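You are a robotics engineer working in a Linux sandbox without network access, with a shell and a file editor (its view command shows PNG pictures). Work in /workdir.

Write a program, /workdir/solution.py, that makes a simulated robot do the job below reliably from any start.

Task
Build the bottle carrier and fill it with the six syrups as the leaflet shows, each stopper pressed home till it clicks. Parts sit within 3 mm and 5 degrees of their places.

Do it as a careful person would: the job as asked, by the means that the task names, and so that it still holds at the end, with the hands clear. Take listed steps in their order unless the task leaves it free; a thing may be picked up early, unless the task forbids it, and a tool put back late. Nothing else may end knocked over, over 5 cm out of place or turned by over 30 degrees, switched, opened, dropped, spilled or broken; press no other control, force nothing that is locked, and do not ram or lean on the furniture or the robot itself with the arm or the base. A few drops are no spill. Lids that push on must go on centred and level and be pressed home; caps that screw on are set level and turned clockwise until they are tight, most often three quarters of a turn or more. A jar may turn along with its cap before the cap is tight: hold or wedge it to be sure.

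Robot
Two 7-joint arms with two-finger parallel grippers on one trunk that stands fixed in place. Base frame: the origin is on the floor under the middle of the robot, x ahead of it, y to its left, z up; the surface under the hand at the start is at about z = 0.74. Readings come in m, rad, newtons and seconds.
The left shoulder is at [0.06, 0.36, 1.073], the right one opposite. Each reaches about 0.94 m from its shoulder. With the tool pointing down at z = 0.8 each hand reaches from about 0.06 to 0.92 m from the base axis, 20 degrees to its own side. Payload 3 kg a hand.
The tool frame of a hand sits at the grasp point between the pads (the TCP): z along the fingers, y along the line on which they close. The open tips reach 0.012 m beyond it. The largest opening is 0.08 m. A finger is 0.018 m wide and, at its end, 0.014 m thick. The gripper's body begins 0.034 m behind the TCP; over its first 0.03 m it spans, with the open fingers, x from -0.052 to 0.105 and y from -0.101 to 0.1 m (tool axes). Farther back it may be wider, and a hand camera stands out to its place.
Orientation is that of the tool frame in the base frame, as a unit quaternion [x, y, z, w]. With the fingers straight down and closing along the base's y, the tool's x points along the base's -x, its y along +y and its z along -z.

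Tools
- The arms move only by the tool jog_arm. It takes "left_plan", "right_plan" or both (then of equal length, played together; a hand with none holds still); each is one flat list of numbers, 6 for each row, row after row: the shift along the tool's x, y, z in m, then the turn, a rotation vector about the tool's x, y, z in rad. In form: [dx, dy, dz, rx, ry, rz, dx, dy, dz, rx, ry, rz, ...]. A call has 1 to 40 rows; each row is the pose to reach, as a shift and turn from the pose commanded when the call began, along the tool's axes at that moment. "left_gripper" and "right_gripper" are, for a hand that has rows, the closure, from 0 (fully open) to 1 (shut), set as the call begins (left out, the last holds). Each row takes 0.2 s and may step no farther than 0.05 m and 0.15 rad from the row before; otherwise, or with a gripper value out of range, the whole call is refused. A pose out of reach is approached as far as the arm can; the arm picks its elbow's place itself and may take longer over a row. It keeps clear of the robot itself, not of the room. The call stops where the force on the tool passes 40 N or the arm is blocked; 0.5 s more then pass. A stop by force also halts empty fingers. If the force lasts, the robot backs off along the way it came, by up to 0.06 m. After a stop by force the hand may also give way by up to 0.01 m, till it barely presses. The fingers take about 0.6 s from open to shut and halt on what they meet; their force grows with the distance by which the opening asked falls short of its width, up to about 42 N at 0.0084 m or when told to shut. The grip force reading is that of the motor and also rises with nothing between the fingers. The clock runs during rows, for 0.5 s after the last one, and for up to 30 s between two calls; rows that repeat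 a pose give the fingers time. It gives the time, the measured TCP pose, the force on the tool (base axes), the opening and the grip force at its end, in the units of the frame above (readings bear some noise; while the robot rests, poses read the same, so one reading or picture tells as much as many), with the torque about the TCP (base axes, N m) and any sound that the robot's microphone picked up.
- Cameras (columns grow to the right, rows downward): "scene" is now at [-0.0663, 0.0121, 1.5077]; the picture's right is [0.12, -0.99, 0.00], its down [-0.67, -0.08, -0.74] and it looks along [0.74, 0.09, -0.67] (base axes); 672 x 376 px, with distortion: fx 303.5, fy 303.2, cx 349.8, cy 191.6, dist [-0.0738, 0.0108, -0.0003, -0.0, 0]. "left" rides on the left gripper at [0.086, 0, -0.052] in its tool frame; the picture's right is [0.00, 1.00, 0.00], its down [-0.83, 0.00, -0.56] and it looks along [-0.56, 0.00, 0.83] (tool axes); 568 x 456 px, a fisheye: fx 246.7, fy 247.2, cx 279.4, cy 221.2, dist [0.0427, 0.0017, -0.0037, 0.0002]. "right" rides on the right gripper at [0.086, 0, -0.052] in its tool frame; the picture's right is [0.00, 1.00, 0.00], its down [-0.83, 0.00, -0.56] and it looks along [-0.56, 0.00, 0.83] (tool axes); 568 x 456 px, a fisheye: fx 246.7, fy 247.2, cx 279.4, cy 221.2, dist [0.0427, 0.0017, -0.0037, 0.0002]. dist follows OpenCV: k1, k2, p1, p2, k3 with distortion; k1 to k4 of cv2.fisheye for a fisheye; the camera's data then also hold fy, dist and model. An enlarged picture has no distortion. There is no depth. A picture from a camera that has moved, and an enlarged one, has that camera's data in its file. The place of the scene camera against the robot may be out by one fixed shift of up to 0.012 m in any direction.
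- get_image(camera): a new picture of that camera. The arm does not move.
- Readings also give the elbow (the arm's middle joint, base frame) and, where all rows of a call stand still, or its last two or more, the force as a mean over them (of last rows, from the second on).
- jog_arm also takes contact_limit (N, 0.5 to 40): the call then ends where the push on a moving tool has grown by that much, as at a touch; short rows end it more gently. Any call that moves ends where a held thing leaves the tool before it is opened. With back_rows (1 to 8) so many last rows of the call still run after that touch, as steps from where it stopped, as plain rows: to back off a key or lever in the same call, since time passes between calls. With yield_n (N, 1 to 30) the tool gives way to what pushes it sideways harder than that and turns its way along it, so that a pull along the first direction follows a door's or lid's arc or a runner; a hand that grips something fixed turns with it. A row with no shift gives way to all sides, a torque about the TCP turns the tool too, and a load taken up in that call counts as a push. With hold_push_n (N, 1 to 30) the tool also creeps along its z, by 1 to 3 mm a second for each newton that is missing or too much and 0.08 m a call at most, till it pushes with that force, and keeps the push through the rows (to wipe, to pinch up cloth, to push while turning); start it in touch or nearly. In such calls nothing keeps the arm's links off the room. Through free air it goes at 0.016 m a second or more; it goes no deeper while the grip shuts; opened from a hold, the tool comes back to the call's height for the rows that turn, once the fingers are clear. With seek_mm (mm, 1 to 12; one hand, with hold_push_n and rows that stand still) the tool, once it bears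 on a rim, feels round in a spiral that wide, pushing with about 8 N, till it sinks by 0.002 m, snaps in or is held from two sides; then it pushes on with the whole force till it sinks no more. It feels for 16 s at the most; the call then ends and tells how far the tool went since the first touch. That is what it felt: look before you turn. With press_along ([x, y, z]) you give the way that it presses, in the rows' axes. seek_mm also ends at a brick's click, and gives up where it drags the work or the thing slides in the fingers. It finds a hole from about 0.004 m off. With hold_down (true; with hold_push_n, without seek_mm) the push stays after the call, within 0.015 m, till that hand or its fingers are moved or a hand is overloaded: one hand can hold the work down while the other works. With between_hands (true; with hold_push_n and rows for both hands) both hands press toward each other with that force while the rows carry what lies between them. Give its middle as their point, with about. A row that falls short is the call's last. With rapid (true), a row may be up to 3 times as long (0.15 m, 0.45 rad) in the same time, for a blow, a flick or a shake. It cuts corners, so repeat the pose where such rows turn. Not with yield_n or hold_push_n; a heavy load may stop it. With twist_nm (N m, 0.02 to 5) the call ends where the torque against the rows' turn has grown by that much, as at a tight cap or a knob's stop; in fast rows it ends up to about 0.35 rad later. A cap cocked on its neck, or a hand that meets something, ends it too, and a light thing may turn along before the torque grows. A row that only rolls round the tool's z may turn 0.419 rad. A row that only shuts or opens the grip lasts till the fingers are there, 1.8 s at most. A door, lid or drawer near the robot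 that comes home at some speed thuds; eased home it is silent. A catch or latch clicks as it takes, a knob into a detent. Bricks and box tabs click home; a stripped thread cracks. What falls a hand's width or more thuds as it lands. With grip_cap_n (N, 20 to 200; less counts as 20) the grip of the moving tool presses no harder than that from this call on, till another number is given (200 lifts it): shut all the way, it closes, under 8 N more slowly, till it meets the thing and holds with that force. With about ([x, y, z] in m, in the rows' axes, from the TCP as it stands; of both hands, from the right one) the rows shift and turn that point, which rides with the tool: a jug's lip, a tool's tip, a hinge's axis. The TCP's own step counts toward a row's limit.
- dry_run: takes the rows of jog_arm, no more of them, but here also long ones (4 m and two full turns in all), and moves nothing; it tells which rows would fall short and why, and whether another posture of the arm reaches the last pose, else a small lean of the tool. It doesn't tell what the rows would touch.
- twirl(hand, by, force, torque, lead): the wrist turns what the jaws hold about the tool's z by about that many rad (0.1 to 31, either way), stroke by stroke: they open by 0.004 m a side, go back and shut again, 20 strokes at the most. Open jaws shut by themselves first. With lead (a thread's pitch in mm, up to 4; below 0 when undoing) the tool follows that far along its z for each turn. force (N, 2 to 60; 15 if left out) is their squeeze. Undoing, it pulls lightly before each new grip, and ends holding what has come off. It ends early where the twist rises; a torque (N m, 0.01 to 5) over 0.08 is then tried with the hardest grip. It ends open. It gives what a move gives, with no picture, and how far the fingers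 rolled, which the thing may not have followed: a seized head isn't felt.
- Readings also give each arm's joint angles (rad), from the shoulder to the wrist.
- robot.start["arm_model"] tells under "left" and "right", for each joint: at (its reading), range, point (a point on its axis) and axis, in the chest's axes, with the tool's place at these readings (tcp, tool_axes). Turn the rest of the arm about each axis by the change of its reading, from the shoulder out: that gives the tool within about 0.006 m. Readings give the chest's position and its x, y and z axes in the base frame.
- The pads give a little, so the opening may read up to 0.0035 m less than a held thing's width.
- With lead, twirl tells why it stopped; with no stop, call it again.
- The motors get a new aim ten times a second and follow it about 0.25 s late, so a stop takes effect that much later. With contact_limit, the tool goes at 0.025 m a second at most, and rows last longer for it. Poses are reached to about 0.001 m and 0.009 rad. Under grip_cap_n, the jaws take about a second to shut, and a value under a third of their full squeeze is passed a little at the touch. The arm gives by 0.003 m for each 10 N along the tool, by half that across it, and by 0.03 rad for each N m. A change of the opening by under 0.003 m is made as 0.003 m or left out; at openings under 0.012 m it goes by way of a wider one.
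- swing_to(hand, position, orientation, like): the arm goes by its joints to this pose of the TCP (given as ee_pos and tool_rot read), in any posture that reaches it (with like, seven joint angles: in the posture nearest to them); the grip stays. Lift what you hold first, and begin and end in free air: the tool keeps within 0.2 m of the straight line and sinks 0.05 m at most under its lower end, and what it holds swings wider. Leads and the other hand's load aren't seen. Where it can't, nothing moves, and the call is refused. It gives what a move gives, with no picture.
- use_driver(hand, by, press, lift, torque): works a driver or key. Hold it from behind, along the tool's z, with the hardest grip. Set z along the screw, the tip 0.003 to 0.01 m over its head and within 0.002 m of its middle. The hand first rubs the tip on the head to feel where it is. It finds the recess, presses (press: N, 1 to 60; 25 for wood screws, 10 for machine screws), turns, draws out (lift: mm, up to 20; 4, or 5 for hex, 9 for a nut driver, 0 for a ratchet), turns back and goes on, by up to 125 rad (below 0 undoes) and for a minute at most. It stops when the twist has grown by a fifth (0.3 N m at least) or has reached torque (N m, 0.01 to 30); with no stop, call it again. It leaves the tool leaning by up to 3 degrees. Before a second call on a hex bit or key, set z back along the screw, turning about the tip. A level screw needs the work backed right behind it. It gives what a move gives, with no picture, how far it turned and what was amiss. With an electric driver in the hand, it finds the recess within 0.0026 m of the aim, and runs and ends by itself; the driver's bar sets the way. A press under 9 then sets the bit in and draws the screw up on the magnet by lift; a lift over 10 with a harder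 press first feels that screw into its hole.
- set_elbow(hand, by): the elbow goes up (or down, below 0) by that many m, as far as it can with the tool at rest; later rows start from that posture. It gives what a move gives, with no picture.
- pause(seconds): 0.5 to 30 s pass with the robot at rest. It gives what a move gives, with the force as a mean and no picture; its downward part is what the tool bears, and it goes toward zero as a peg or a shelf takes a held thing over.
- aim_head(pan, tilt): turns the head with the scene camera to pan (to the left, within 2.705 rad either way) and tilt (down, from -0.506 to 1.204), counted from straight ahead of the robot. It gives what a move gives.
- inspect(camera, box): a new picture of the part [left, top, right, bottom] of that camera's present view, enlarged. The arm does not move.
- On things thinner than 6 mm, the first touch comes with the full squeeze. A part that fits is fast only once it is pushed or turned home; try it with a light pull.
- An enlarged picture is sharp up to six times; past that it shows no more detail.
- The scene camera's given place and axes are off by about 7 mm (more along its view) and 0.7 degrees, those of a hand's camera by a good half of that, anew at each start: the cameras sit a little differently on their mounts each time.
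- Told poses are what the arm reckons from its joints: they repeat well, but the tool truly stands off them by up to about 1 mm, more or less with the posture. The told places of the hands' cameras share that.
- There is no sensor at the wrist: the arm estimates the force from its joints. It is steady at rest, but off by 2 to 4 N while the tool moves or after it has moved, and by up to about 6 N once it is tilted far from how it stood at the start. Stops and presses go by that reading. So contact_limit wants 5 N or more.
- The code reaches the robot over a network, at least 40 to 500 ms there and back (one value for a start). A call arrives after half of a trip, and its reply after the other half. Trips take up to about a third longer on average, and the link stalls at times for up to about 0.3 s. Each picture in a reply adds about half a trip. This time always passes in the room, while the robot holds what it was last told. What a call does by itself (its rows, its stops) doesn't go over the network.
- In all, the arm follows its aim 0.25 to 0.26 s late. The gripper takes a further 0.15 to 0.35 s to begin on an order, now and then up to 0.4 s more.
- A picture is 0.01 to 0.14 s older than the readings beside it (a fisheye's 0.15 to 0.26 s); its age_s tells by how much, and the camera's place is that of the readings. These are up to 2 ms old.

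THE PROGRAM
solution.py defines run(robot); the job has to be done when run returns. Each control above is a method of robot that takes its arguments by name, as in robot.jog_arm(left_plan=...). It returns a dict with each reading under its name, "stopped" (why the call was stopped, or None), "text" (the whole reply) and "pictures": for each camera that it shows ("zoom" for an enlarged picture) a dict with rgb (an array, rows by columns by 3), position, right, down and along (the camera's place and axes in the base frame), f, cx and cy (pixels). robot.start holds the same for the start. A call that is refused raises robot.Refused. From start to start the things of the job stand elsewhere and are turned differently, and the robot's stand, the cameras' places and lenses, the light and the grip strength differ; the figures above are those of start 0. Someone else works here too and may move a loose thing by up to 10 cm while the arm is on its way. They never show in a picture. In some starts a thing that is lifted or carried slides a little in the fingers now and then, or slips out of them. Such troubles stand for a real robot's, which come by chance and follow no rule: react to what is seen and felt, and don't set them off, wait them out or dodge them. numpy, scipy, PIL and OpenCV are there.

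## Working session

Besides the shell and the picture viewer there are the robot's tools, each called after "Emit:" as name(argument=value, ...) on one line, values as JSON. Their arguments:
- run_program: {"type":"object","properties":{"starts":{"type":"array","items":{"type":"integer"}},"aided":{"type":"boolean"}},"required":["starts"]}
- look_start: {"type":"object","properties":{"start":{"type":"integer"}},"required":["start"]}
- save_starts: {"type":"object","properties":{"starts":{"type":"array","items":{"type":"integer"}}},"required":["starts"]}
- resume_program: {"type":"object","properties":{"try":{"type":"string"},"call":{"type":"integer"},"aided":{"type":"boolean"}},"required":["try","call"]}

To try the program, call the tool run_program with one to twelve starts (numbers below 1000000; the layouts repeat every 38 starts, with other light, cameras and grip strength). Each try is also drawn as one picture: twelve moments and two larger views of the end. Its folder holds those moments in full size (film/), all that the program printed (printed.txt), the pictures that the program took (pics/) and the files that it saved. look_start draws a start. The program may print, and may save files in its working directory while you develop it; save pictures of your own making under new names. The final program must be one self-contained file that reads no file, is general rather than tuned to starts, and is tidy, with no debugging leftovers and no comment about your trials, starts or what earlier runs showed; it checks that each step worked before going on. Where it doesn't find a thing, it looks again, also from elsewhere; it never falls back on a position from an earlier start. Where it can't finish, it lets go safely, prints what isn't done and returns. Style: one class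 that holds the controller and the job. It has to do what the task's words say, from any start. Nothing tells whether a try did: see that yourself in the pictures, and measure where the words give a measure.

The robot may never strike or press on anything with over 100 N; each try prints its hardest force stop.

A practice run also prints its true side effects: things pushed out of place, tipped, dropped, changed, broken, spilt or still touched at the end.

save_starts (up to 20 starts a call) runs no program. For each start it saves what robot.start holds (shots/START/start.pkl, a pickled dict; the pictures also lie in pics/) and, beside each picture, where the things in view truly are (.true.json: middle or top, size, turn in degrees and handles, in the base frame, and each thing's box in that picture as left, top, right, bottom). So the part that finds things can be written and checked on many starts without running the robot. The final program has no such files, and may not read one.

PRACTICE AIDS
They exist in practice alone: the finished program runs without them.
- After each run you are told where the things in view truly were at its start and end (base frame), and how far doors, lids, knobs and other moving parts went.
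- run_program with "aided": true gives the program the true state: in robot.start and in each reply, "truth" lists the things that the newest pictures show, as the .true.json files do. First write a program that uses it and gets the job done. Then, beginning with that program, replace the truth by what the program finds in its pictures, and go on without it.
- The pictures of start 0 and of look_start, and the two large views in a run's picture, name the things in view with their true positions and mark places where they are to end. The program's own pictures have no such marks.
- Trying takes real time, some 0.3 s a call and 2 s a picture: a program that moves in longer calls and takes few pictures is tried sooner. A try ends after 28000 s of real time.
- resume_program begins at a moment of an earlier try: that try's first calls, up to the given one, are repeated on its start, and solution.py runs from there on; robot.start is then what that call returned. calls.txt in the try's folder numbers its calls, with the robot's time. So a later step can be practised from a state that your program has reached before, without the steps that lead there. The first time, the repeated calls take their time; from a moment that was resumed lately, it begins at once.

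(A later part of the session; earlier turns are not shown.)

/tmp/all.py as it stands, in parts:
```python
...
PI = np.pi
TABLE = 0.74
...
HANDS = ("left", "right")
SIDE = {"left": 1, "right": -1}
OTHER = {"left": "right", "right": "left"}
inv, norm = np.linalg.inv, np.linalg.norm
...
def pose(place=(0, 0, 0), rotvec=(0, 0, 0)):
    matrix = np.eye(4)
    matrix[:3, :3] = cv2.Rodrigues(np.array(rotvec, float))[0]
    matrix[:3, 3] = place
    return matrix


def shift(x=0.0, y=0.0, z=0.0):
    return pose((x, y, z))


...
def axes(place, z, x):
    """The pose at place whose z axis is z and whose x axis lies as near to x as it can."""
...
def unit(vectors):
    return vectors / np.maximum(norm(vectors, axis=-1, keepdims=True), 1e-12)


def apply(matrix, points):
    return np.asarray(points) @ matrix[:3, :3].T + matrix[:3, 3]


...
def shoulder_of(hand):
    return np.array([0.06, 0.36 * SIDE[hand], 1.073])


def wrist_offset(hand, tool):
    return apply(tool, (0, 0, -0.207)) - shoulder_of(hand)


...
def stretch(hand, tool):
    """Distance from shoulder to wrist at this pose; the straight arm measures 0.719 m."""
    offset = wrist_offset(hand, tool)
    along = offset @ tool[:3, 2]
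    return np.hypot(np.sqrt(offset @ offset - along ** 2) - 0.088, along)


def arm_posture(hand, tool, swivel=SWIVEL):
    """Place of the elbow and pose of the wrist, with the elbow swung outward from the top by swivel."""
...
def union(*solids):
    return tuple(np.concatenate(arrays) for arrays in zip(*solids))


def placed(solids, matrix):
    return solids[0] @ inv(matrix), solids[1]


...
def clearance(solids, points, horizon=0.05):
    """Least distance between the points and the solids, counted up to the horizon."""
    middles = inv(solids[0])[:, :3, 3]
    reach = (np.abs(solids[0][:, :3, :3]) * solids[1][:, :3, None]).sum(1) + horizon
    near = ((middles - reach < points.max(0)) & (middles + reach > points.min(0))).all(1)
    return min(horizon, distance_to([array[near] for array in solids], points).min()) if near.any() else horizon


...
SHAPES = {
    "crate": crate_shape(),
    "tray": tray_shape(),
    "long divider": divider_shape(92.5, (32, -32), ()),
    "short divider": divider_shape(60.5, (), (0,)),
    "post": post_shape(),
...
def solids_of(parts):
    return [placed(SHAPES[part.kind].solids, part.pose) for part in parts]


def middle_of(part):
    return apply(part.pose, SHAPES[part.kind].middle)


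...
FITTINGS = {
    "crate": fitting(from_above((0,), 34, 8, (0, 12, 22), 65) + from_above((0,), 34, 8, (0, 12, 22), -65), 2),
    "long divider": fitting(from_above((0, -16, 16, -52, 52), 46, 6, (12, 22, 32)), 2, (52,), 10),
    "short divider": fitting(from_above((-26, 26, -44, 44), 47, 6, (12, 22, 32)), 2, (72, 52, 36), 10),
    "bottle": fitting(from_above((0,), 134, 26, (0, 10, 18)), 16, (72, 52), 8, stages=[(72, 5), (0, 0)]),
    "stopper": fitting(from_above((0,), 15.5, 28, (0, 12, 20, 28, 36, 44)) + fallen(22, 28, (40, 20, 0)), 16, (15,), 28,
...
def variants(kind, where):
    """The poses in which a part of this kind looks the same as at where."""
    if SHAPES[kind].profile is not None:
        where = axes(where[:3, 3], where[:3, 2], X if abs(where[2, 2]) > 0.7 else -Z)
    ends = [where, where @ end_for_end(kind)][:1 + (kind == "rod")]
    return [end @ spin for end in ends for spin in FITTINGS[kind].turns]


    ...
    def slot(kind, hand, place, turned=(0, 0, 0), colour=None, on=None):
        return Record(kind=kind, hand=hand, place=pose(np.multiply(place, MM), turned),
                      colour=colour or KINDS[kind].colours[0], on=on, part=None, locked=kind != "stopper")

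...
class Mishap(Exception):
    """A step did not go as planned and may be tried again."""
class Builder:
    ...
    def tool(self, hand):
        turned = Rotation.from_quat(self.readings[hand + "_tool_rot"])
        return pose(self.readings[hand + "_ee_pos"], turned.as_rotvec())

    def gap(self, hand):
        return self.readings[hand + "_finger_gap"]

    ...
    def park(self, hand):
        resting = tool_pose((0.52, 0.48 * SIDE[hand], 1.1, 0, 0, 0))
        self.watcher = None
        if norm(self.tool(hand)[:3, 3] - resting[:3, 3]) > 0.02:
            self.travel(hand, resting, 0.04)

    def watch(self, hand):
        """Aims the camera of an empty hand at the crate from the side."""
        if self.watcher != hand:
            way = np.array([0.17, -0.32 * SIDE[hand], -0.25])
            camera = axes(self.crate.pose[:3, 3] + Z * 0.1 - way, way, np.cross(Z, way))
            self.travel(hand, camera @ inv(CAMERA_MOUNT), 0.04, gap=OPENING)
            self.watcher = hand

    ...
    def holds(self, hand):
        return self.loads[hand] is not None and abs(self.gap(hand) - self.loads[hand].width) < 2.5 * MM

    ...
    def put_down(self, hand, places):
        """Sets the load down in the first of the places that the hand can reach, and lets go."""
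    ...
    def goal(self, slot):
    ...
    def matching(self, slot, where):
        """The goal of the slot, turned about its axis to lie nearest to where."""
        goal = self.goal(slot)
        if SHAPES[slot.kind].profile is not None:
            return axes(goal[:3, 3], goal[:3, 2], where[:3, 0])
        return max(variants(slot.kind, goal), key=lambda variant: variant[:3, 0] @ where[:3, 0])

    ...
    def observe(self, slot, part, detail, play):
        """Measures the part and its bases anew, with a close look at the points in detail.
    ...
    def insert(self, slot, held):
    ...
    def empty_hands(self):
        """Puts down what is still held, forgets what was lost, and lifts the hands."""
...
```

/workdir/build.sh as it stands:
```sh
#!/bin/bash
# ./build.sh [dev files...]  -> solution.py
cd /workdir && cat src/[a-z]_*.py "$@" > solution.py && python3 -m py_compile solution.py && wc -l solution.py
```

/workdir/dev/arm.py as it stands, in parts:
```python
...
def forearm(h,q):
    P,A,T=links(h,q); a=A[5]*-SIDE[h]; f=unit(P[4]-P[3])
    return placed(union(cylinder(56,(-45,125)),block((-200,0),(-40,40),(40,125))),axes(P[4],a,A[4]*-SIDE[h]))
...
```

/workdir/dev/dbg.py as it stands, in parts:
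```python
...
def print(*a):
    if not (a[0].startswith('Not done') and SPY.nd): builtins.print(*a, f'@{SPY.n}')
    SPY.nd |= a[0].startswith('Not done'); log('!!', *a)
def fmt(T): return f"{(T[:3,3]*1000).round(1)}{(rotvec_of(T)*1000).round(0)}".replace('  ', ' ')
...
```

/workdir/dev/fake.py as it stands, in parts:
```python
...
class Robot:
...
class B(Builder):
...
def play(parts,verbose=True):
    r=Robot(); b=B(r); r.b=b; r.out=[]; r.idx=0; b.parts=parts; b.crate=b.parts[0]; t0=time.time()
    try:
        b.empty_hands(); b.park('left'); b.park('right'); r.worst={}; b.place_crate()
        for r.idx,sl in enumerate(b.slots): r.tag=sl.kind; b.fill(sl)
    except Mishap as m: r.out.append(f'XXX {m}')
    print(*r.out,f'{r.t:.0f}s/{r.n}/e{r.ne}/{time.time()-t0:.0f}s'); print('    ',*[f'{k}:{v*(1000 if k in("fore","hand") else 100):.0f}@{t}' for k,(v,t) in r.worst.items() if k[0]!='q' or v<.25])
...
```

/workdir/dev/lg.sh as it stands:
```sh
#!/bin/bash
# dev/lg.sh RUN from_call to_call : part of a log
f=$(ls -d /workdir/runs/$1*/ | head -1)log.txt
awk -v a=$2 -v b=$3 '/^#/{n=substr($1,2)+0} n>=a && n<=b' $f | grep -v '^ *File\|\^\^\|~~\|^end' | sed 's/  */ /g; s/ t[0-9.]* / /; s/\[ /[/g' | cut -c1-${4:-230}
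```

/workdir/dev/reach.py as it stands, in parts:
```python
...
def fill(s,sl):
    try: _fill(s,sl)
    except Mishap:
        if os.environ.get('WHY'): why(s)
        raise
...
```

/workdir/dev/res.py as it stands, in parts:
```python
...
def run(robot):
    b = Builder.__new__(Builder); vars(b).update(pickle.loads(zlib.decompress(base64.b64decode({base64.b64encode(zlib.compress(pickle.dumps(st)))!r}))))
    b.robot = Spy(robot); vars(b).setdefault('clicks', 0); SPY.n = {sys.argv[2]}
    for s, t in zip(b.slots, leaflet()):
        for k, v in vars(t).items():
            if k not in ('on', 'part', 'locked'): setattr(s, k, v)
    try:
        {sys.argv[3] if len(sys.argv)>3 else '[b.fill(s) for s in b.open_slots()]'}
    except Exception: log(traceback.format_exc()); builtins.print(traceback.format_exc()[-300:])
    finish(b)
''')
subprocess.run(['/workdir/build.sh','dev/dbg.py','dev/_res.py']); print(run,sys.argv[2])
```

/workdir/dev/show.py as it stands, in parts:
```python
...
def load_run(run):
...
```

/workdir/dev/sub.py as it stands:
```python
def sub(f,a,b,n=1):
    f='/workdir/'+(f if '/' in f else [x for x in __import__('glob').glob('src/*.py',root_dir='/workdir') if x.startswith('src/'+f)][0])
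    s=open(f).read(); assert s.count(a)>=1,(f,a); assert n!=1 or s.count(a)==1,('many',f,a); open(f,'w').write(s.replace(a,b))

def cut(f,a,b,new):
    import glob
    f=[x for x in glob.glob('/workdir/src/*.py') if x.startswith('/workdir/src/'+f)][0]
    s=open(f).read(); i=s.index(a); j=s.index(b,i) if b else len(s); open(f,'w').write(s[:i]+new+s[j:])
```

```bash
cd /workdir && dev/lg.sh 025_start16 1003 1024 200; cat dev/arm.py; cat dev/rescue.py
```

```text
#1003 l n2 [0.6213 0.2426 0.8125] F[-1.4 -0.6 3.1] g48.1/0.0 
 fit26 stopper 0.66 d[0.8 -0.8 0.4][19. -21. -3.]
#1005 l n1 [0.6218 0.242 0.7927] F[-1.9 -0.5 2.1] g38.1/0.1 {'g': 0.53}
#1006 l n9 [0.6217 0.2418 0.7629] F[-2.3 0.4 2.1] g38.1/0.0 {'cl': 8}
#1007 l n5 [0.6217 0.2418 0.7628] F[-2.1 0.4 2.1] g26.6/40.2 {'g': 1.0}
#1008 l n5 [0.6219 0.2412 0.7825] F[-3.4 0.3 0.1] g26.6/40.1 
== insert @1008 stopper 
#1009 l n16 [0.6116 0.2011 0.9516] F[-0.3 0.8 -0.3] g26.6/40.4 
#1010 l set_elbow -0.072 -> swivel 37 [0.6124, 0.2007, 0.9507] q[-0.946, 0.773, 1.381, 2.484, 0.691, -0.562, -1.628] 
#1011 l n11 [0.6111 0.1966 0.9518] F[-0.6 -1.9 0.2] g26.6/40.0 
#1012 l set_elbow -0.049 -> swivel 26 [0.6113, 0.1967, 0.9519] q[-0.74, 0.499, 1.0, 2.562, 0.012, -0.574, -0.829] 
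#1013 l n11 [0.6113 0.1967 0.9519] F[-0.4 -1.8 0.2] g26.6/40.0 
#1014 l n11 [0.6113 0.1967 0.9519] F[-0.5 -1.7 0.1] g26.6/39.4 
!! Trouble: the left hand does not reach its goal.
== put_down @1014 left 
#1015 l n11 [0.6221 0.2409 0.8686] F[-0.7 -1.9 2.1] g26.6/39.6 
#1016 l set_elbow -0.057 -> swivel 42 [0.6219, 0.241, 0.8685] q[-1.011, 0.843, 1.131, 2.187, -0.798, 0.572, -0.665] 
#1017 l n3 [0.6217 0.2412 0.7929] F[-2.1 0.2 1.2] g26.6/39.8 
#1018 l n17 [0.6215 0.2413 0.7628] F[-3.2 0.6 4.5] g26.6/40.2 {'cl': 6}
#1019 l n5 [0.6215 0.2411 0.762] F[-1.2 0.2 0.6] g36.6/0.1 {'g': 0.54}
#1020 l n4 [0.6183 0.2524 0.7943] F[-1.7 0.0 -0.9] g36.6/0.1 
#1021 l n8 [0.6188 0.253 1.0801] F[-1.9 0.1 0.3] g36.6/0.0 
== survey @1021
#1022 l n21 [0.6703 0.1493 1.0994] F[-1.0 0.1 -0.1] g79.9/0.0 {'g': 0.0}
#1023 l n2 [0.6703 0.1493 1.0994] F[-1.1 0.3 1.1] g79.9/0.0 
from show import *
MODEL=pickle.load(open('/workdir/shots/0/start.pkl','rb'))['arm_model']
def links(h,q):
    m=MODEL[h]; F=shift(z=1.073); P=[];A=[]
    for at,p,a,x in zip(m['at'],m['point'],m['axis'],q):
        A.append(F[:3,:3]@a); P.append(apply(F,p)); F=F@pose(p)@turn(a,x-at)@pose(-np.array(p))
    T=np.eye(4); T[:3,:3]=np.array(m['tool_axes']).T; T[:3,3]=m['tcp']
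    return np.array(P),np.array(A),F@T
def swivel(h,q):
    P,A,T=links(h,q); d=unit(P[4]-P[0]); up=unit(Z-d*d[2]); out=np.cross(up,d)*SIDE[h]; e=P[3]-P[0]
    return np.degrees(np.arctan2(e@out,e@up))
def jac(h,q):
    P,A,T=links(h,q); return np.vstack([np.cross(A,T[:3,3]-P).T,A.T]),T
def goto(h,q,G):
    for _ in range(3):
        J,T=jac(h,q); e=np.r_[G[:3,3]-T[:3,3],rotvec_of(G@inv(T))]; q=q+J.T@np.linalg.solve(J@J.T+1e-5*np.eye(6),e)
    return q
def follow(h,q,*goals):
    for G in goals:
        for T in path_between(h,links(h,q)[2],G,0.01,0.04): q=goto(h,q,T)
    return q
def set_swivel(h,q,deg):
    G=links(h,q)[2]
    for _ in range(400):
        n=np.linalg.svd(jac(h,q)[0])[2][-1]; s=swivel(h,q)
        if abs(s-deg)<0.4: break
        q=min((goto(h,q+k*0.02*n,G) for k in (1,-1)),key=lambda x:abs(swivel(h,x)-deg))
    return q
def forearm(h,q):
    P,A,T=links(h,q); a=A[5]*-SIDE[h]; f=unit(P[4]-P[3])
    return placed(union(cylinder(56,(-45,125)),block((-200,0),(-40,40),(40,125))),axes(P[4],a,A[4]*-SIDE[h]))
if __name__=='__main__':
    for r in ('10','11','12'):
        d,_=load_run(r)
        print([(k,*[round(swivel(h,st['readings'][h+'_joint angles'])) for h in HANDS]) for k,st in d['states'].items()])
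    d,_=load_run('13'); q=np.array(MODEL['left']['at']); out=[]
    for r in d['reads']:
        if r['moved']==['left']:
            G=pose(r['left_ee_pos'],Rotation.from_quat(r['left_tool_rot']).as_rotvec()); q=follow('left',q,G); out.append((round(swivel('left',r['left_joint angles'])),round(swivel('left',q)))); q=np.array(r['left_joint angles'])
    print(out)
    for h in HANDS:
        s=SIDE[h]; post=placed(SHAPES['post'].solids,pose((0.644,0.1+s*0.1038,0.748),Z*PI/2)); pts=apply(pose((0.644,0.1+s*0.1038,0.748),Z*PI/2),SHAPES['post'].points)
        for roll in (0,0.15,0.3):
            G=pose((0.644,0.1+s*0.139,0.778))@turn(Y,-roll)@axes((0,0,0),(0,-s*np.sin(.47),-np.cos(.47)),s*Y)
            q=follow(h,np.array(MODEL[h]['at']),raised(G,1.1),G)
            print(h,roll,round(swivel(h,q)),[(sw,round(1000*distance_to(forearm(h,set_swivel(h,q,sw)),pts).min())) for sw in (-10,0,10,20,30)])
        P=tool_pose((0.45,0.5*s,1.1,0,0,0)); q=follow(h,np.array(MODEL[h]['at']),P)
        for sw in (0,15,25): 
            q2=set_swivel(h,q,sw); print('park',sw,q2.round(2),links(h,q2)[0][3].round(2),round(swivel(h,follow(h,q2,raised(G,1.1),G))))
# planning for fallen stoppers in a saved state
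from show import *
d,view=load_run('024_start16'); st=d['states'][768]; b=Builder.__new__(Builder); vars(b).update(st)
first=d['states'][min(d['states'])]['parts']
b.seats=[placed(FITTINGS[p.kind].seat, variants(p.kind, p.pose)[0]) for p in first if p.kind!='tray' and FITTINGS[p.kind].seat and middle_of(p)[2]>TABLE+.016]; print(len(b.seats))
b.parts=[p for p in b.parts if p.kind!='stopper' or p.pose[2,3]>.8]
sl=[s for s in b.slots if s.kind=='stopper'][-1]
def handy(where): return b.plan_pick('left', Record(kind="stopper", pose=where), FITTINGS["stopper"].grasps[-2:]).cost < 3
t0=time.time(); allp=[w for a in (PI/2,2.0,PI) for w in b.free_places('left','stopper',turn(Y,a))]; H=[w for w in allp if w[0,3]<.72]; print(len(allp),len(H),time.time()-t0)
for c,z in (((842,296,756),(-.81,.47,.34)),((891,314,763),(.55,0,-.83)),((781,322,757),(.2,-.93,.32)),((740,385,758.5),(0,0,-1)),((640,390,758.5),(0,0,-1)),((850,385,758.5),(0,0,-1)),((850,385,758),(1,0,0)),((850,385,758),(0,1,0)),((850,385,758),(-1,0,0)),((640,400,758),(0,1,0)),((640,400,758),(1,0,0)),((640,400,758),(0,-1,0)),((640,400,758),(-1,0,0)),((640,400,757),(.94,0,.34))):
    p=Record(kind='stopper',colour='dark wood',pose=axes(np.array(c)*MM,z,Y+.1*X)@pose(-SHAPES['stopper'].middle)); b.parts.append(p)
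    direct=b.plan_fetch(sl); pl=b.plan_pick('left',p,RESCUES); msg=''
    if pl.cost<np.inf:
        b.parts.pop(); obs=b.obstacles(); b.parts.append(p); t0=time.time()
        for w,lift in product(H,(.006,.018)):
            cost,end=best_stance('left',[shift(z=lift)@e for e in variants('stopper',w)],pl.held,obs)
            if cost<3: msg=f'{fmt(w)} axis {w[:3,2].round(2)} lift {lift} {cost:.1f}'; break
        msg=f'slope {np.degrees(pl.held.slope):.0f} w{pl.held.width} '+msg+f' {time.time()-t0:.0f}s'
    print(c,z,f'direct {direct.cost:.1f}{(round(np.degrees(direct.held.slope)),direct.held.pose[2,0].round(1)) if direct.cost<99 else ""} rescue {pl.cost:.1f}',msg); b.parts.pop()
```

```bash
cd /workdir && cat > dev/wr.py <<'E'
from arm import *
import glob
rows=[]
for r in sorted(glob.glob('/workdir/runs/02[1245]_*')):
    d=pickle.load(open(r+'/views.pkl','rb'))
    for x in d['reads']:
        for h in x['moved']:
            q=x[h+'_joint angles']; T=pose(x[h+'_ee_pos'],Rotation.from_quat(x[h+'_tool_rot']).as_rotvec())
            w=wrist_offset(h,T); e,W=arm_posture(h,T)
            rows.append((q[4]*SIDE[h],q[5],T[2,2],W[:3,0]@T[:3,2],unit(np.cross(e-shoulder_of(h),W[:3,0]))@np.cross(W[:3,0],T[:3,2]),W[2,0]-T[2,2],int(r.split('/')[-1][:3])))
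R=np.array(rows); print(len(R))
for sel,n in ((R[:,6]<25,'ok'),(R[:,6]==25,'25')):
    S=R[sel]; print(n); 
    for k in (1,): print(S[np.argsort(S[:,k])[:200:14]].round(2))
    print('q5', S[np.argsort(S[:,4])[:200:25]].round(2))
E
cd dev && python3 wr.py
```

```text
Traceback (most recent call last):
  File "/workdir/dev/wr.py", line 5, in <module>
    d=pickle.load(open(r+'/views.pkl','rb'))
EOFError: Ran out of input
```

```bash
cd /workdir/dev && sed -i "s|^    d=pickle.load(open(r+'/views.pkl','rb'))|    try: d=pickle.load(open(r+'/views.pkl','rb'))\n    except Exception: continue|" wr.py && python3 wr.py
```

```text
8061
ok
[[ 0.46  0.22 -0.96  0.76  0.15  0.34 21.  ]
 [ 0.43  0.38 -0.17  0.79  0.3  -0.27 22.  ]
 [-1.7   0.41 -0.72  0.93  0.05  0.24 22.  ]
 [ 0.59  0.44 -0.88  0.9   0.38  0.22 22.  ]
 [ 0.44  0.45 -0.89  0.87  0.42  0.24 21.  ]
 [ 1.44  0.46 -0.94  0.82  0.04  0.28 22.  ]
 [ 0.6   0.47 -0.89  0.88  0.4   0.23 21.  ]
 [ 0.53  0.48 -0.88  0.87  0.43  0.2  21.  ]
 [ 1.28  0.49 -0.08  0.86  0.13 -0.3  22.  ]
 [-1.38  0.5  -0.81  0.9   0.16  0.31 24.  ]
 [-0.85  0.5  -0.35  0.85  0.34 -0.19 21.  ]
 [-0.56  0.51 -0.89  0.86  0.45  0.2  21.  ]
 [-1.55  0.52 -0.81  0.89  0.08  0.28 22.  ]
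 [ 1.    0.53 -0.23  0.84  0.29 -0.19 22.  ]
 [ 1.07  0.53 -0.17  0.83  0.25 -0.26 22.  ]]
q5 [[-2.05  0.75 -0.71  0.75 -0.28  0.14 22.  ]
 [ 1.57  0.75 -0.91  0.74  0.03  0.31 22.  ]
 [-1.55  1.29 -0.83  0.31  0.06  0.34 22.  ]
 [ 1.46  0.77 -0.84  0.72  0.07  0.38 24.  ]
 [-1.51  1.34 -0.82  0.24  0.08  0.35 21.  ]
 [-1.48  1.31 -0.81  0.24  0.09  0.37 22.  ]
 [-1.5   0.85 -0.88  0.69  0.1   0.38 24.  ]
 [ 1.55  0.96 -0.92  0.64  0.1   0.37 21.  ]]
25
[]
q5 []
```

```bash
cd /workdir && python3 - <<'E'
import sys; sys.path.insert(0,'/workdir/dev')
from sub import sub,cut
sub('a', '''    return shoulder_of(hand) + elbow, axes(shoulder_of(hand) + wrist, inward, -back)
''', '''    return shoulder_of(hand) + elbow, axes(shoulder_of(hand) + wrist, inward, -back)


def wrist_bend(hand, tool):
    """Sine of the angle by which the tool points to the inner side of the forearm."""
    elbow, wrist = arm_posture(hand, tool)
    hinge = unit(np.cross(elbow - shoulder_of(hand), wrist[:3, 0]))
    return hinge @ np.cross(wrist[:3, 0], tool[:3, 2])
''')
sub('e', '''    if stretch(hand, tool) > 0.713 or tool[2, 2] > 0.2:
''', '''    if stretch(hand, tool) > 0.713 or tool[2, 2] > 0.2 or tool[2, 2] > -0.7 and wrist_bend(hand, tool) < -0.1:
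''')
sub('g', '''            if not seen:
                raise Mishap(f"the {slot.kind} can't be seen in the fingers")
''', '''            if not (seen and based or self.watcher):
                self.watch(OTHER[hand])
                seen, based = self.observe(slot, part, opening, play)
            if not seen:
                raise Mishap(f"the {slot.kind} can't be seen in the fingers")
''')
E
./build.sh; cat dev/lib.py dev/reach.py; cat > dev/rescue2.py <<'E'
from fake import *
import copy
d,view=load_run('024_start16'); st=d['states'][768]; first=d['states'][min(d['states'])]['parts']
rng=np.random.default_rng(int(sys.argv[1]))
for trial in range(int(sys.argv[2])):
    r=Robot(); b=B(r); r.b=b; r.out=[]; r.idx=0; s=copy.deepcopy(st)
    b.parts,b.slots,b.crate=s['parts'],s['slots'],s['crate']
    b.seats=[placed(FITTINGS[p.kind].seat, variants(p.kind, p.pose)[0]) for p in first if p.kind!='tray' and FITTINGS[p.kind].seat and middle_of(p)[2]>TABLE+.016]
    b.parts=[p for p in b.parts if p.kind!='stopper']; S=[x for x in b.slots if x.kind=='stopper']; k=rng.integers(6)
    for i,x in enumerate(S):
        x.part=None; x.locked=False
        if i<k or (i>k and rng.random()<.5): x.part=Record(kind='stopper',colour='dark wood',pose=b.goal(x)); b.parts.append(x.part)
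    ring=[p for p in first if p.kind=='stopper'][rng.integers(6)]
    while 1:
        a=rng.uniform(0,2*PI); z=(np.cos(a),np.sin(a),rng.choice([-.3,0,.3])); c=ring.pose[:3,3]+(*rng.uniform(-.05,.05,2),0); c[2]=.758
        p=Record(kind='stopper',colour='dark wood',pose=axes(c,z,Z)@pose(-SHAPES['stopper'].middle))
        if clearance(union(*b.seats,*solids_of(q for q in b.parts if q.kind!='tray')),apply(p.pose,SHAPES['stopper'].points))>0: break
    b.parts.append(p); b.survey=lambda:None; t0=time.time()
    try:
        b.empty_hands(); b.park('left'); b.park('right'); r.worst={}; r.tag='stopper'; b.fill(S[k])
    except Mishap as m: r.out.append(f'XXX {m}')
    print(k,(c*1000).round(),round(np.degrees(a)),z[2],*r.out,f'{time.time()-t0:.0f}s',*[f'{k}:{v*(1000 if k in("fore","hand") else 100):.0f}' for k,(v,t) in r.worst.items() if k[0]!='q' and k[0]!='s' or k[0]=='q' and v<.25],flush=True)
E
cd dev; for i in 1 2 3 4; do timeout 500 python3 rescue2.py $i 8 > /tmp/r$i.txt 2>&1 & done; wait; cat /tmp/r[1-4].txt; nproc
```

```text
1600 solution.py
import glob,pickle,json,sys,time,os
sys.path.insert(0,'/workdir/dev')
_src=''.join(open(f).read() for f in sorted(glob.glob('/workdir/src/[a-z]_*.py'))); open('/tmp/all.py','w').write(_src); exec(compile(_src,'/tmp/all.py','exec'),globals())
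from mont import mont
np.set_printoptions(precision=4,suppress=True,linewidth=170)
# python3 reach.py L:x:y ... : the stand-in on layout L shifted so that the trays' middle is at x, y
from fake import *
import fake
def tell(hand,T,w,around):
    return f"st{stretch(hand,T):.3f} tw{tool_coords(hand,T)[5]-middle_twist(hand,T):.1f} arm{arm_cost(hand,T):.1f} fing{1000*clearance(around, apply(T, finger_points(w + SLACK)), 0.004):.1f} body{1000*clearance(around, apply(T, HAND_POINTS), 0.015):.1f} fore{1000*clearance(around, forearm_points(hand,T), 0.04):.0f}"
def why(b):
    sl=b.open_slots()[0]; goal=b.goal(sl)
    for p in b.loose_parts(sl)+[l for l in b.loads.values() if l]:
        print('part',fmt(p.pose))
        for held in FITTINGS[sl.kind].grasps:
            print(' grasp',held.pose[:3,3]*1000,round(np.degrees(held.slope)),held.pose[0,0].round(2),end='')
            for nm,W,around in (('pick',variants(p.kind,p.pose),b.obstacles()),('goal',variants(p.kind,goal),union(b.obstacles(p),placed(SHAPES[p.kind].solids,goal)))):
                w=min(W,key=lambda w:min(arm_cost(sl.hand,w@held.pose),50+stretch(sl.hand,w@held.pose)))
                print('  ',nm,tell(sl.hand,w@held.pose,held.width,around),end='')
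            print()
_fill=B.fill
def fill(s,sl):
    try: _fill(s,sl)
    except Mishap:
        if os.environ.get('WHY'): why(s)
        raise
B.fill=fill
for a in sys.argv[1:]:
    L,x,y=a.split(':'); parts=pickle.load(open(f'/workdir/dev/parts{L}.pkl','rb'))
    m=np.mean([p.pose[:3,3] for p in parts if p.kind=='tray'],0); d=shift(float(x)-m[0],float(y)-m[1])
    for p in parts: p.pose=d@shift(z=max(0.0,TABLE-apply(p.pose,SHAPES[p.kind].points)[:,2].min()))@p.pose
    print(a,end=' '); play(parts); sys.stdout.flush()
2 [894. 305. 758.] 112 0.3 XXX no stopper can be reached 0s
2 [802. 325. 758.] 163 0.3 st3.5/40 1s fore:110 hand:11
0 [714. 316. 758.] 58 -0.3 st1.8/-25 XXX no stopper can be reached 1s fore:68 hand:14
Traceback (most recent call last):
  File "/workdir/dev/rescue2.py", line 20, in <module>
    b.empty_hands(); b.park('left'); b.park('right'); r.worst={}; r.tag='stopper'; b.fill(S[k])
                                                                                   ~~~~~~^^^^^^
  File "/tmp/all.py", line 1517, in fill
    if self.stands_in(slot, part):
       ~~~~~~~~~~~~~~^^^^^^^^^^^^
  File "/tmp/all.py", line 1478, in stands_in
    error = inv(self.matching(slot, part.pose)) @ part.pose
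            ~~~^^^^^^^^^^^^^^^^^^^^^^^^^^^^^^^^
numpy.linalg.LinAlgError: Singular matrix
Traceback (most recent call last):
  File "/workdir/dev/rescue2.py", line 20, in <module>
    b.empty_hands(); b.park('left'); b.park('right'); r.worst={}; r.tag='stopper'; b.fill(S[k])
                                                                                   ~~~~~~^^^^^^
  File "/tmp/all.py", line 1517, in fill
    if self.stands_in(slot, part):
       ~~~~~~~~~~~~~~^^^^^^^^^^^^
  File "/tmp/all.py", line 1478, in stands_in
    error = inv(self.matching(slot, part.pose)) @ part.pose
            ~~~^^^^^^^^^^^^^^^^^^^^^^^^^^^^^^^^
numpy.linalg.LinAlgError: Singular matrix
4 [721. 308. 758.] 288 0.3 st2.1/20 2s fore:58 hand:28
Traceback (most recent call last):
  File "/workdir/dev/rescue2.py", line 20, in <module>
    b.empty_hands(); b.park('left'); b.park('right'); r.worst={}; r.tag='stopper'; b.fill(S[k])
                                                                                   ~~~~~~^^^^^^
  File "/tmp/all.py", line 1517, in fill
    if self.stands_in(slot, part):
       ~~~~~~~~~~~~~~^^^^^^^^^^^^
  File "/tmp/all.py", line 1478, in stands_in
    error = inv(self.matching(slot, part.pose)) @ part.pose
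            ~~~^^^^^^^^^^^^^^^^^^^^^^^^^^^^^^^^
numpy.linalg.LinAlgError: Singular matrix
4 [779. 391. 758.] 289 -0.3 st2.1/0 2s fore:86 hand:15
1 [908. 357. 758.] 354 0.3 st2.8/-20 XXX no stopper can be reached 2s q2:22 fore:92 hand:1
2 [576. 354. 758.] 240 0.3 st1.9/40 1s q7:-22 fore:117 hand:22
2 [626. 398. 758.] 81 -0.3 st4.3/20 1s q2:25 fore:119 hand:5
3 [798. 321. 758.] 166 0.3 st2.9/40 1s fore:106 hand:10
5 [703. 318. 758.] 15 0.3 st2.2/20 1s fore:85 hand:17
0 [752. 344. 758.] 180 -0.3 st1.9/-25 XXX no stopper can be reached 1s fore:65 hand:14
5 [573. 344. 758.] 291 -0.3 st2.2/-45 XXX no stopper can be reached 1s q7:-10 fore:98 hand:8
2
```

```bash
cd /workdir && python3 - <<'E'
import sys; sys.path.insert(0,'/workdir/dev')
from sub import sub,cut
sub('g', '''        error = inv(self.matching(slot, part.pose)) @ part.pose
        return (norm''', '''        error = inv(self.goal(slot)) @ part.pose
        return (norm''')
sub('g', '''                base = held.cost + 6 * abs(skew)
''', '''                base = held.cost + 6 * abs(skew) + sum(held is other for other in self.failed_grasps)
''')
sub('g', '''        self.loads[hand], part.grasp, part.width = part, held.pose, self.gap(hand)
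''', '''        self.loads[hand], part.held, part.grasp, part.width = part, held, held.pose, self.gap(hand)
''')
sub('f', '''        self.calibrated, self.doubts, self.clicks, self.watcher = set(), [], 0, None
''', '''        self.calibrated, self.doubts, self.failed_grasps = set(), [], []
        self.clicks, self.watcher = 0, None
''')
sub('h', '''            if self.holds(hand):
                self.put_down(''', '''            if self.holds(hand):
                self.failed_grasps.append(part.held)
                self.put_down(''')
E
sed -i "s/vars(b).setdefault('clicks', 0);/vars(b).setdefault('clicks', 0); vars(b).setdefault('failed_grasps', []);/" dev/res.py
./build.sh; cd dev; (timeout 550 python3 fake.py 0 1 2 3 4 5 6 7 > /tmp/r1.txt 2>&1 &  timeout 550 python3 fake.py 8 9 10 11 12 13 14 15 19 > /tmp/r2.txt 2>&1; wait); cat /tmp/r1.txt /tmp/r2.txt
```

```text
1602 solution.py
0 cr0.0/90 lo0.5/78 sh0.4/78 sh0.8/68 bo0.0/90 bo0.1/90 bo0.0/90 bo0.0/90 bo0.0/90 bo0.3/80 st0.0/90 st0.0/90 st0.0/90 st0.0/90 st0.3/78 st0.9/62 po1.1/14 po3.1/0 pe3.2/0 pe1.3/27 ro0.5/16 870s/396/e40/19s
     q2:19@post16 fore:47@stopper14 hand:8@peg17 sw-:-5@post16 sw+:-85@post16
1 cr0.1/90 lo0.4/78 sh0.4/78 sh0.4/78 bo0.0/90 bo0.1/90 bo0.0/90 bo0.0/90 bo0.0/90 bo0.1/90 st0.0/90 st0.0/90 st0.0/90 st0.1/90 st0.3/78 st1.2/54 po6.0/0 po3.3/-12 pe3.1/0 pe1.1/27 ro0.0/16 898s/419/e39/19s
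     q2:23@post16 fore:47@stopper11 hand:4@peg18 sw-:-4@post15 sw+:-83@post16
2 cr0.0/90 lo0.4/78 sh0.4/78 sh0.6/78 bo0.0/90 bo0.1/90 bo0.0/90 bo0.0/90 bo0.0/90 bo0.3/80 st0.0/90 st0.0/90 st0.0/90 st0.0/90 st0.3/78 st0.9/62 po6.0/0 po3.3/0 pe3.2/0 pe1.3/27 ro0.3/16 903s/420/e40/19s
     q2:23@post16 fore:44@stopper14 hand:8@peg17 sw-:-5@post15 sw+:-83@post16
3 cr0.0/90 lo0.5/78 sh0.4/78 sh0.4/78 bo0.0/90 bo0.1/90 bo0.0/90 bo0.0/90 bo0.0/90 bo0.3/80 st0.0/90 st0.0/90 st0.0/90 st0.0/90 st0.3/78 st1.0/62 po1.5/20 po3.0/0 pe3.2/0 pe1.7/27 ro0.0/16 858s/395/e41/18s
     q2:21@post16 fore:51@stopper14 hand:8@peg17 sw-:-5@post16 sw+:-84@post16
4 cr0.0/90 lo0.4/78 sh0.4/78 sh0.4/78 bo0.0/90 bo0.1/90 bo0.0/90 bo0.0/90 bo0.0/90 bo0.1/90 st0.0/90 st0.0/90 st0.0/90 st0.3/78 st0.3/78 st1.1/54 po6.0/0 po3.9/-12 pe3.1/0 pe1.0/27 ro0.0/16 913s/426/e45/20s
     fore:48@stopper14 hand:6@peg18 sw-:-5@post15 sw+:-74@post16
5 cr0.0/90 lo0.4/78 sh0.4/78 sh0.5/78 bo0.0/90 bo0.0/90 bo0.0/90 bo0.0/90 bo0.0/90 bo0.2/90 st0.0/90 st0.0/90 st0.0/90 st0.0/90 st0.3/90 st0.9/62 po6.0/0 po3.3/0 pe3.1/0 pe1.5/27 ro0.3/16 905s/422/e42/19s
     fore:59@stopper14 hand:7@peg18 sw-:-5@post16 sw+:-80@post16
6 cr0.0/90 lo0.6/78 sh0.4/78 sh1.1/58 bo0.0/90 bo0.5/72 bo0.0/90 bo0.0/90 bo0.0/90 bo0.5/80 st0.0/90 st0.0/90 st0.1/90 st0.6/78 st0.8/78 st2.1/46 po6.3/-12 po5.3/-12k-0.1 pe3.1/0 pe1.2/27 ro0.0/16 924s/427/e42/20s
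     fore:25@stopper14 hand:8@peg17 sw-:-22@long divider0 sw+:-79@post16
7 cr0.4/90 lo0.5/78 sh0.4/78 sh1.0/68 bo0.0/90 bo0.5/72 bo0.0/90 bo0.0/90 bo0.0/90 bo0.8/80 st0.0/90 st0.0/90 st0.0/90 st0.8/78 st1.0/62 st2.7/46 po6.3/0 po3.3/-12 pe3.2/0 pe1.1/27 ro0.0/16 925s/427/e43/20s
     q2:18@post16 fore:23@stopper12 hand:5@peg18 sw-:-2@post15 sw+:-86@post16
8 cr0.0/90 lo0.4/78 sh0.4/78 sh0.4/78 bo0.0/90 bo0.2/90 bo0.0/90 bo0.0/90 bo0.0/90 bo0.3/80 st0.0/90 st0.0/90 st0.0/90 st0.0/90 st0.3/78 st1.1/62 po1.3/14 po3.0/0 pe3.2/0 pe1.0/27 ro0.0/16 855s/394/e39/18s
     q2:21@post16 fore:50@stopper14 hand:-4@peg18 sw-:-5@post16 sw+:-84@post16
9 cr0.0/90 lo0.8/78 sh0.4/78 sh1.3/58 bo0.0/90 bo0.5/80 bo0.0/90 bo0.0/90 bo0.0/90 bo0.5/80 st0.0/90 st0.0/90 st0.0/90 st0.2/90 st0.7/78 st1.7/54 po1.1/20 po3.5/-12 pe3.1/0 pe1.2/27 ro0.4/16 862s/392/e36/18s
     q2:15@post16 fore:52@stopper12 hand:8@peg17 sw-:2@post16 sw+:-88@post16
10 cr0.0/90 lo0.6/78 sh0.4/78 sh1.0/68 bo0.0/90 bo0.5/80 bo0.0/90 bo0.0/90 bo0.0/90 bo0.4/80 st0.0/90 st0.0/90 st0.3/78 st0.3/78 st0.9/62 st2.2/54 po6.3/-12 po3.3/0 pe3.2/0 pe1.2/27 ro0.0/16 926s/428/e40/19s
     q2:24@stopper14 fore:36@stopper12 hand:8@peg17 sw-:-2@post15 sw+:-74@post15
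11 cr0.5/90 lo0.4/78 sh0.4/78 sh0.8/68 bo0.0/90 bo0.0/90 bo0.0/90 bo0.0/90 bo0.0/90 bo0.2/90 st0.0/90 st0.0/90 st0.0/90 st0.0/90 st0.3/78 st0.9/62 po1.1/20 po3.1/0 pe3.1/0 pe1.5/27 ro0.5/16 865s/395/e39/19s
     q2:21@post16 fore:49@stopper14 hand:8@peg17 sw-:-5@post16 sw+:-84@post16
12 cr0.0/90 lo0.8/78 sh0.4/78 sh1.4/58 bo0.0/90 bo0.6/72 bo0.0/90 bo0.0/90 bo0.0/90 bo0.9/72 st0.0/90 st0.0/90 st0.0/90 st0.3/78 st0.9/62 st2.2/46 po6.4/-12 po3.9/-12 pe3.2/0 pe1.8/27 ro0.4/16 931s/425/e41/20s
     q2:20@post16 fore:59@stopper14 hand:7@peg18 sw-:-2@post15 sw+:-84@post16
13 cr0.4/90 lo1.2/78 sh0.7/78 sh1.5/58 bo0.0/90 bo0.7/72 bo0.0/90 bo0.0/90 bo0.0/90 bo1.0/72 st0.0/90 st0.0/90 st0.0/90 st0.3/78 st1.0/62 st2.2/54 po1.1/14 po3.4/-12 pe3.1/0 pe1.5/27 ro0.6/16 886s/399/e41/20s
     q2:10@post16 fore:50@peg17 hand:7@rod19 sw-:-0@post16 sw+:-90@post16
14 cr0.0/90 lo0.7/78 sh0.4/78 sh1.2/58 bo0.0/90 bo0.7/72 bo0.0/90 bo0.0/90 bo0.0/90 bo0.9/72 st0.0/90 st0.0/90 st0.0/90 st0.3/78 st1.0/62 st2.3/54 po6.4/-12 po3.6/-12 pe3.1/0 pe1.2/27 ro0.4/16 933s/425/e42/20s
     q2:16@post16 fore:56@peg17 hand:8@peg17 sw-:-1@post15 sw+:-87@post16
15 cr0.1/90 lo0.4/78 sh0.4/78 sh0.4/78 bo0.0/90 bo0.0/90 bo0.0/90 bo0.0/90 bo0.0/90 bo0.0/90 st0.0/90 st0.0/90 st0.0/90 st0.2/90 st0.3/78 st1.1/62 po6.0/0 po3.6/0 pe3.1/0 pe1.2/27 ro0.0/16 909s/425/e42/19s
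     q2:20@post16 fore:38@stopper14 hand:8@peg17 sw-:-18@post15 sw+:-84@post16
19 cr0.0/90 lo0.4/78 sh0.4/78 sh0.5/78 bo0.0/90 bo0.1/90 bo0.0/90 bo0.0/90 bo0.0/90 bo0.3/80 st0.0/90 st0.0/90 st0.0/90 st0.0/90 st0.3/78 st0.9/62 po6.0/0 po3.2/0 pe3.3/0 pe1.6/27 ro0.0/16 917s/426/e46/19s
     fore:59@peg17 hand:4@peg18 sw-:-5@post16 sw+:-77@post16
```

```bash
cd /workdir && sed -i "s|'dev/dbg.py','dev/_res.py'\]|'dev/dbg.py',*os.environ.get('EXTRA','').split(),'dev/_res.py']|" dev/res.py && for r in 022_start46 022_start47 022_start49 022_start52 021_start4; do python3 dev/res.py $r; done; cd dev; cat > /tmp/h8.py <<'E'
import sys; sys.path.insert(0,'/workdir/dev')
from fake import *
import traceback
n0=Robot.note
def note(s,k,v):
    if k=='hand' and v<0.003: print(s.tag,s.idx,round(v*1000,1),[f.name for f in traceback.extract_stack()][2:-3],[fmt(s.cmd[h]) for h in HANDS])
    n0(s,k,v)
Robot.note=note
parts=pickle.load(open(f'/workdir/dev/parts8.pkl','rb'))
for p in parts: p.pose=shift(z=max(0.0,TABLE-apply(p.pose,SHAPES[p.kind].points)[:,2].min()))@p.pose
print([(p.kind,fmt(p.pose)) for p in parts if p.kind in('peg','rod')])
play(parts)
E
python3 /tmp/h8.py
```

```text
{39: 0, 55: 0, 90: 1, 121: 2, 152: 3, 181: 4, 206: 5, 231: 6, 255: 7, 281: 8, 305: 9, 327: 10, 352: 11, 374: 12, 396: 13, 421: 14, 447: 15, 472: 16, 513: 16, 553: 16, 598: 17, 646: 18, 673: 19}
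{38: 0, 54: 0, 84: 1, 115: 2, 146: 3, 175: 4, 199: 5, 224: 6, 249: 7, 275: 8, 300: 9, 322: 10, 344: 11, 366: 12, 388: 13, 410: 14, 433: 15, 460: 16, 532: 16, 560: 17, 612: 18, 636: 19}
{39: 0, 55: 0, 84: 1, 115: 2, 148: 3, 177: 4, 202: 5, 226: 6, 251: 7, 277: 8, 302: 9, 325: 10, 348: 11, 371: 12, 394: 13, 415: 14, 440: 15, 467: 16, 513: 17, 562: 18, 586: 19}
{38: 0, 56: 0, 93: 1, 123: 2, 154: 3, 186: 4, 211: 5, 236: 6, 261: 7, 286: 8, 310: 9, 332: 10, 355: 11, 377: 12, 399: 13, 422: 14, 446: 15, 508: 16, 554: 17, 603: 18, 628: 19}
{39: 0, 56: 0, 87: 1, 119: 2, 149: 3, 178: 4, 203: 5, 227: 6, 252: 7, 278: 8, 303: 9, 325: 10, 348: 11, 370: 12, 393: 13, 415: 14, 439: 15, 502: 16, 548: 17, 597: 18, 621: 19}
[('rod', '[ 637.08 -198.6   764.42] [ -42.9 1573.7   42.8]'), ('peg', '[ 603.16 -223.81  760.93] [ 1188.6  1250.7 -1160.2]'), ('peg', '[ 607.76 -308.79  760.2 ] [ 1158.8  1219.  -1180.5]')]
peg 18 -4.0 ['fill', 'insert', 'approach', 'travel', 'go', 'move'] ['[ 520.  480. 1100.] [   -0.  -3141.6     0. ]', '[640.   -99.   778.78] [-1958.9  1958.9   470.3]']
peg 18 -2.0 ['fill', 'insert', 'enter', 'line_up', 'move'] ['[ 520.  480. 1100.] [   -0.  -3141.6     0. ]', '[640.   -95.   778.78] [-1958.9  1958.9   470.3]']
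peg 18 0.2 ['fill', 'insert', 'enter', 'line_up', 'move'] ['[ 520.  480. 1100.] [   -0.  -3141.6     0. ]', '[640.   -91.   778.78] [-1958.9  1958.9   470.3]']
peg 18 1.4 ['fill', 'insert', 'enter', 'line_up', 'move'] ['[ 520.  480. 1100.] [   -0.  -3141.6     0. ]', '[640.   -87.   778.78] [-1958.9  1958.9   470.3]']
cr0.0/90 lo0.4/78 sh0.4/78 sh0.4/78 bo0.0/90 bo0.2/90 bo0.0/90 bo0.0/90 bo0.0/90 bo0.3/80 st0.0/90 st0.0/90 st0.0/90 st0.0/90 st0.3/78 st1.1/62 po1.3/14 po3.0/0 pe3.2/0 pe1.0/27 ro0.0/16 855s/394/e39/18s
     q2:21@post16 fore:50@stopper14 hand:-4@peg18 sw-:-5@post16 sw+:-84@post16
```

```bash
cd /workdir && dev/lg.sh 022_start46 646 672 190; grep -h "^   crate" runs/022_start46/log.txt | tail -1
```

```text
#647 l n25 [0.5204 0.4797 1.1008] F[1.1 1.1 -0.5] g26.7/0.0 
#648 l set_elbow -0.041 -> swivel 42 [0.5204, 0.4795, 1.1003] q[-2.046, 0.693, 2.005, 2.217, -0.639, 1.319, 0.246] 
#649 l n2 [0.5201 0.4806 1.1005] F[1.2 1.5 0.9] g26.7/0.1 
#650 r n19 [0.6107 -0.3479 0.8218] F[-0.6 -0.1 0.2] g37.7/0.1 {'g': 0.52}
#651 r set_elbow 0.106 -> swivel 44 [0.6106, -0.3483, 0.8214] q[-1.15, 0.915, 1.047, 2.145, -0.562, 0.672, -1.412] 
#652 r n2 [0.6096 -0.3481 0.8216] F[0.9 0.3 -1.8] g37.7/0.0 
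 fit332 peg 0.91 d[0.9 -0.5 1. ][43. 2. -4.]
#654 r n1 [0.6099 -0.3489 0.8019] F[0.3 -0.7 0.2] g27.7/0.0 {'g': 0.65}
#655 r n9 [0.61 -0.3492 0.7721] F[0.8 0.0 1.1] g27.7/0.0 {'cl': 8}
#656 r n5 [0.61 -0.3493 0.7723] F[0.9 -0.3 1.3] g16.5/34.8 {'g': 1.0}
#657 r n5 [0.6102 -0.3495 0.7924] F[-1.5 1.4 -3.0] g16.5/34.5 
== insert @657 peg 
#658 r n11 [0.6439 -0.1027 0.8487] F[0.1 -0.2 0.4] g16.5/35.0 
#659 r n3 [0.6436 -0.1023 0.7893] F[-0.4 1.3 0.1] g16.5/35.0 
 fit334 crate 0.82 d[1. 0.3 0.2][1. 1. -7.]
 fit336 peg in hand 0.90 d[0.1 0.1 0.4][6. 13. 12.]
#662 r n6 [0.6436 -0.0856 0.7894] F[-0.3 0.5 0.6] g16.5/34.8 {'cl': 7}
 fit339 crate 0.80 d[-0.5 1.7 0.4][0. 1. 13.] FAR
 fit340 peg in hand 0.85 d[0. -0. -0.][0. 0. 1.]
#665 r n2 [0.6455 -0.084 0.7894] F[-0.6 -0.1 -0.4] g16.5/34.9 {'cl': 7}
 fit342 crate 0.88 d[-1. -0.8 0.6][1. 2. 2.]
 fit344 peg in hand 0.78 d[-0. 0. 0.][-0. -0. -1.]
#668 r n1 [0.6449 -0.0853 0.7895] F[-0.1 0.4 0.1] g16.5/35.1 
#669 r n28 [0.645 -0.0615 0.7889] F[-1.0 -2.1 -0.1] g16.5/35.1 {'cl': 7} stopped in row 26 (right hand): TOUCH
#670 r n5 [0.645 -0.0615 0.7888] F[-1.1 -1.3 0.1] g26.5/0.2 {'g': 0.67}
#671 r n4 [0.6449 -0.0782 0.8202] F[-1.8 -0.2 0.2] g26.5/0.0 
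 fit346 crate 0.86 d[0.9 -0.3 0.5][-1. 1. -3.]
 fit348 peg 0.90 d[0. -0.1 0.2][2. -0. 3.]
error True [0.5 -0.2 0.4][-3. 3. 0.]
== fill @673 rod
== pick @673 right rod cost 0.04 slope 16 [-0. 0. 238.] [0.65 -0.2 0.76 0.01 -0.28 0.05] stretch 0.490
   crate[647  77 772]0.82 tray[747 390 752]0.57 tray[ 733 -231  752]0.56 long [647  77 786]0.66 short[646  45 786]0.68 short[648 109 786]0.63 post[646 -27 869]0.66 bottl[680  76 835]0.70 bottl[677  11 834]0.69 bottl[681 139 835]0.69 bottl[614  13 835]0.68 bottl[615  78 835]0.67 bottl[615 141 834]0.67 stopp[677  11 914]0.74 stopp[680  76 913]0.73 stopp[615 141 913]0.72 stopp[614  13 914]0.71 stopp[615  77 914]0.66 stopp[681 139 914]0.63 post[ 766 -255  762]0.76 rod[ 762 -191  764]0.69 peg[ 604 -247  760]0.63 peg[ 609 -332  761]0.60
```

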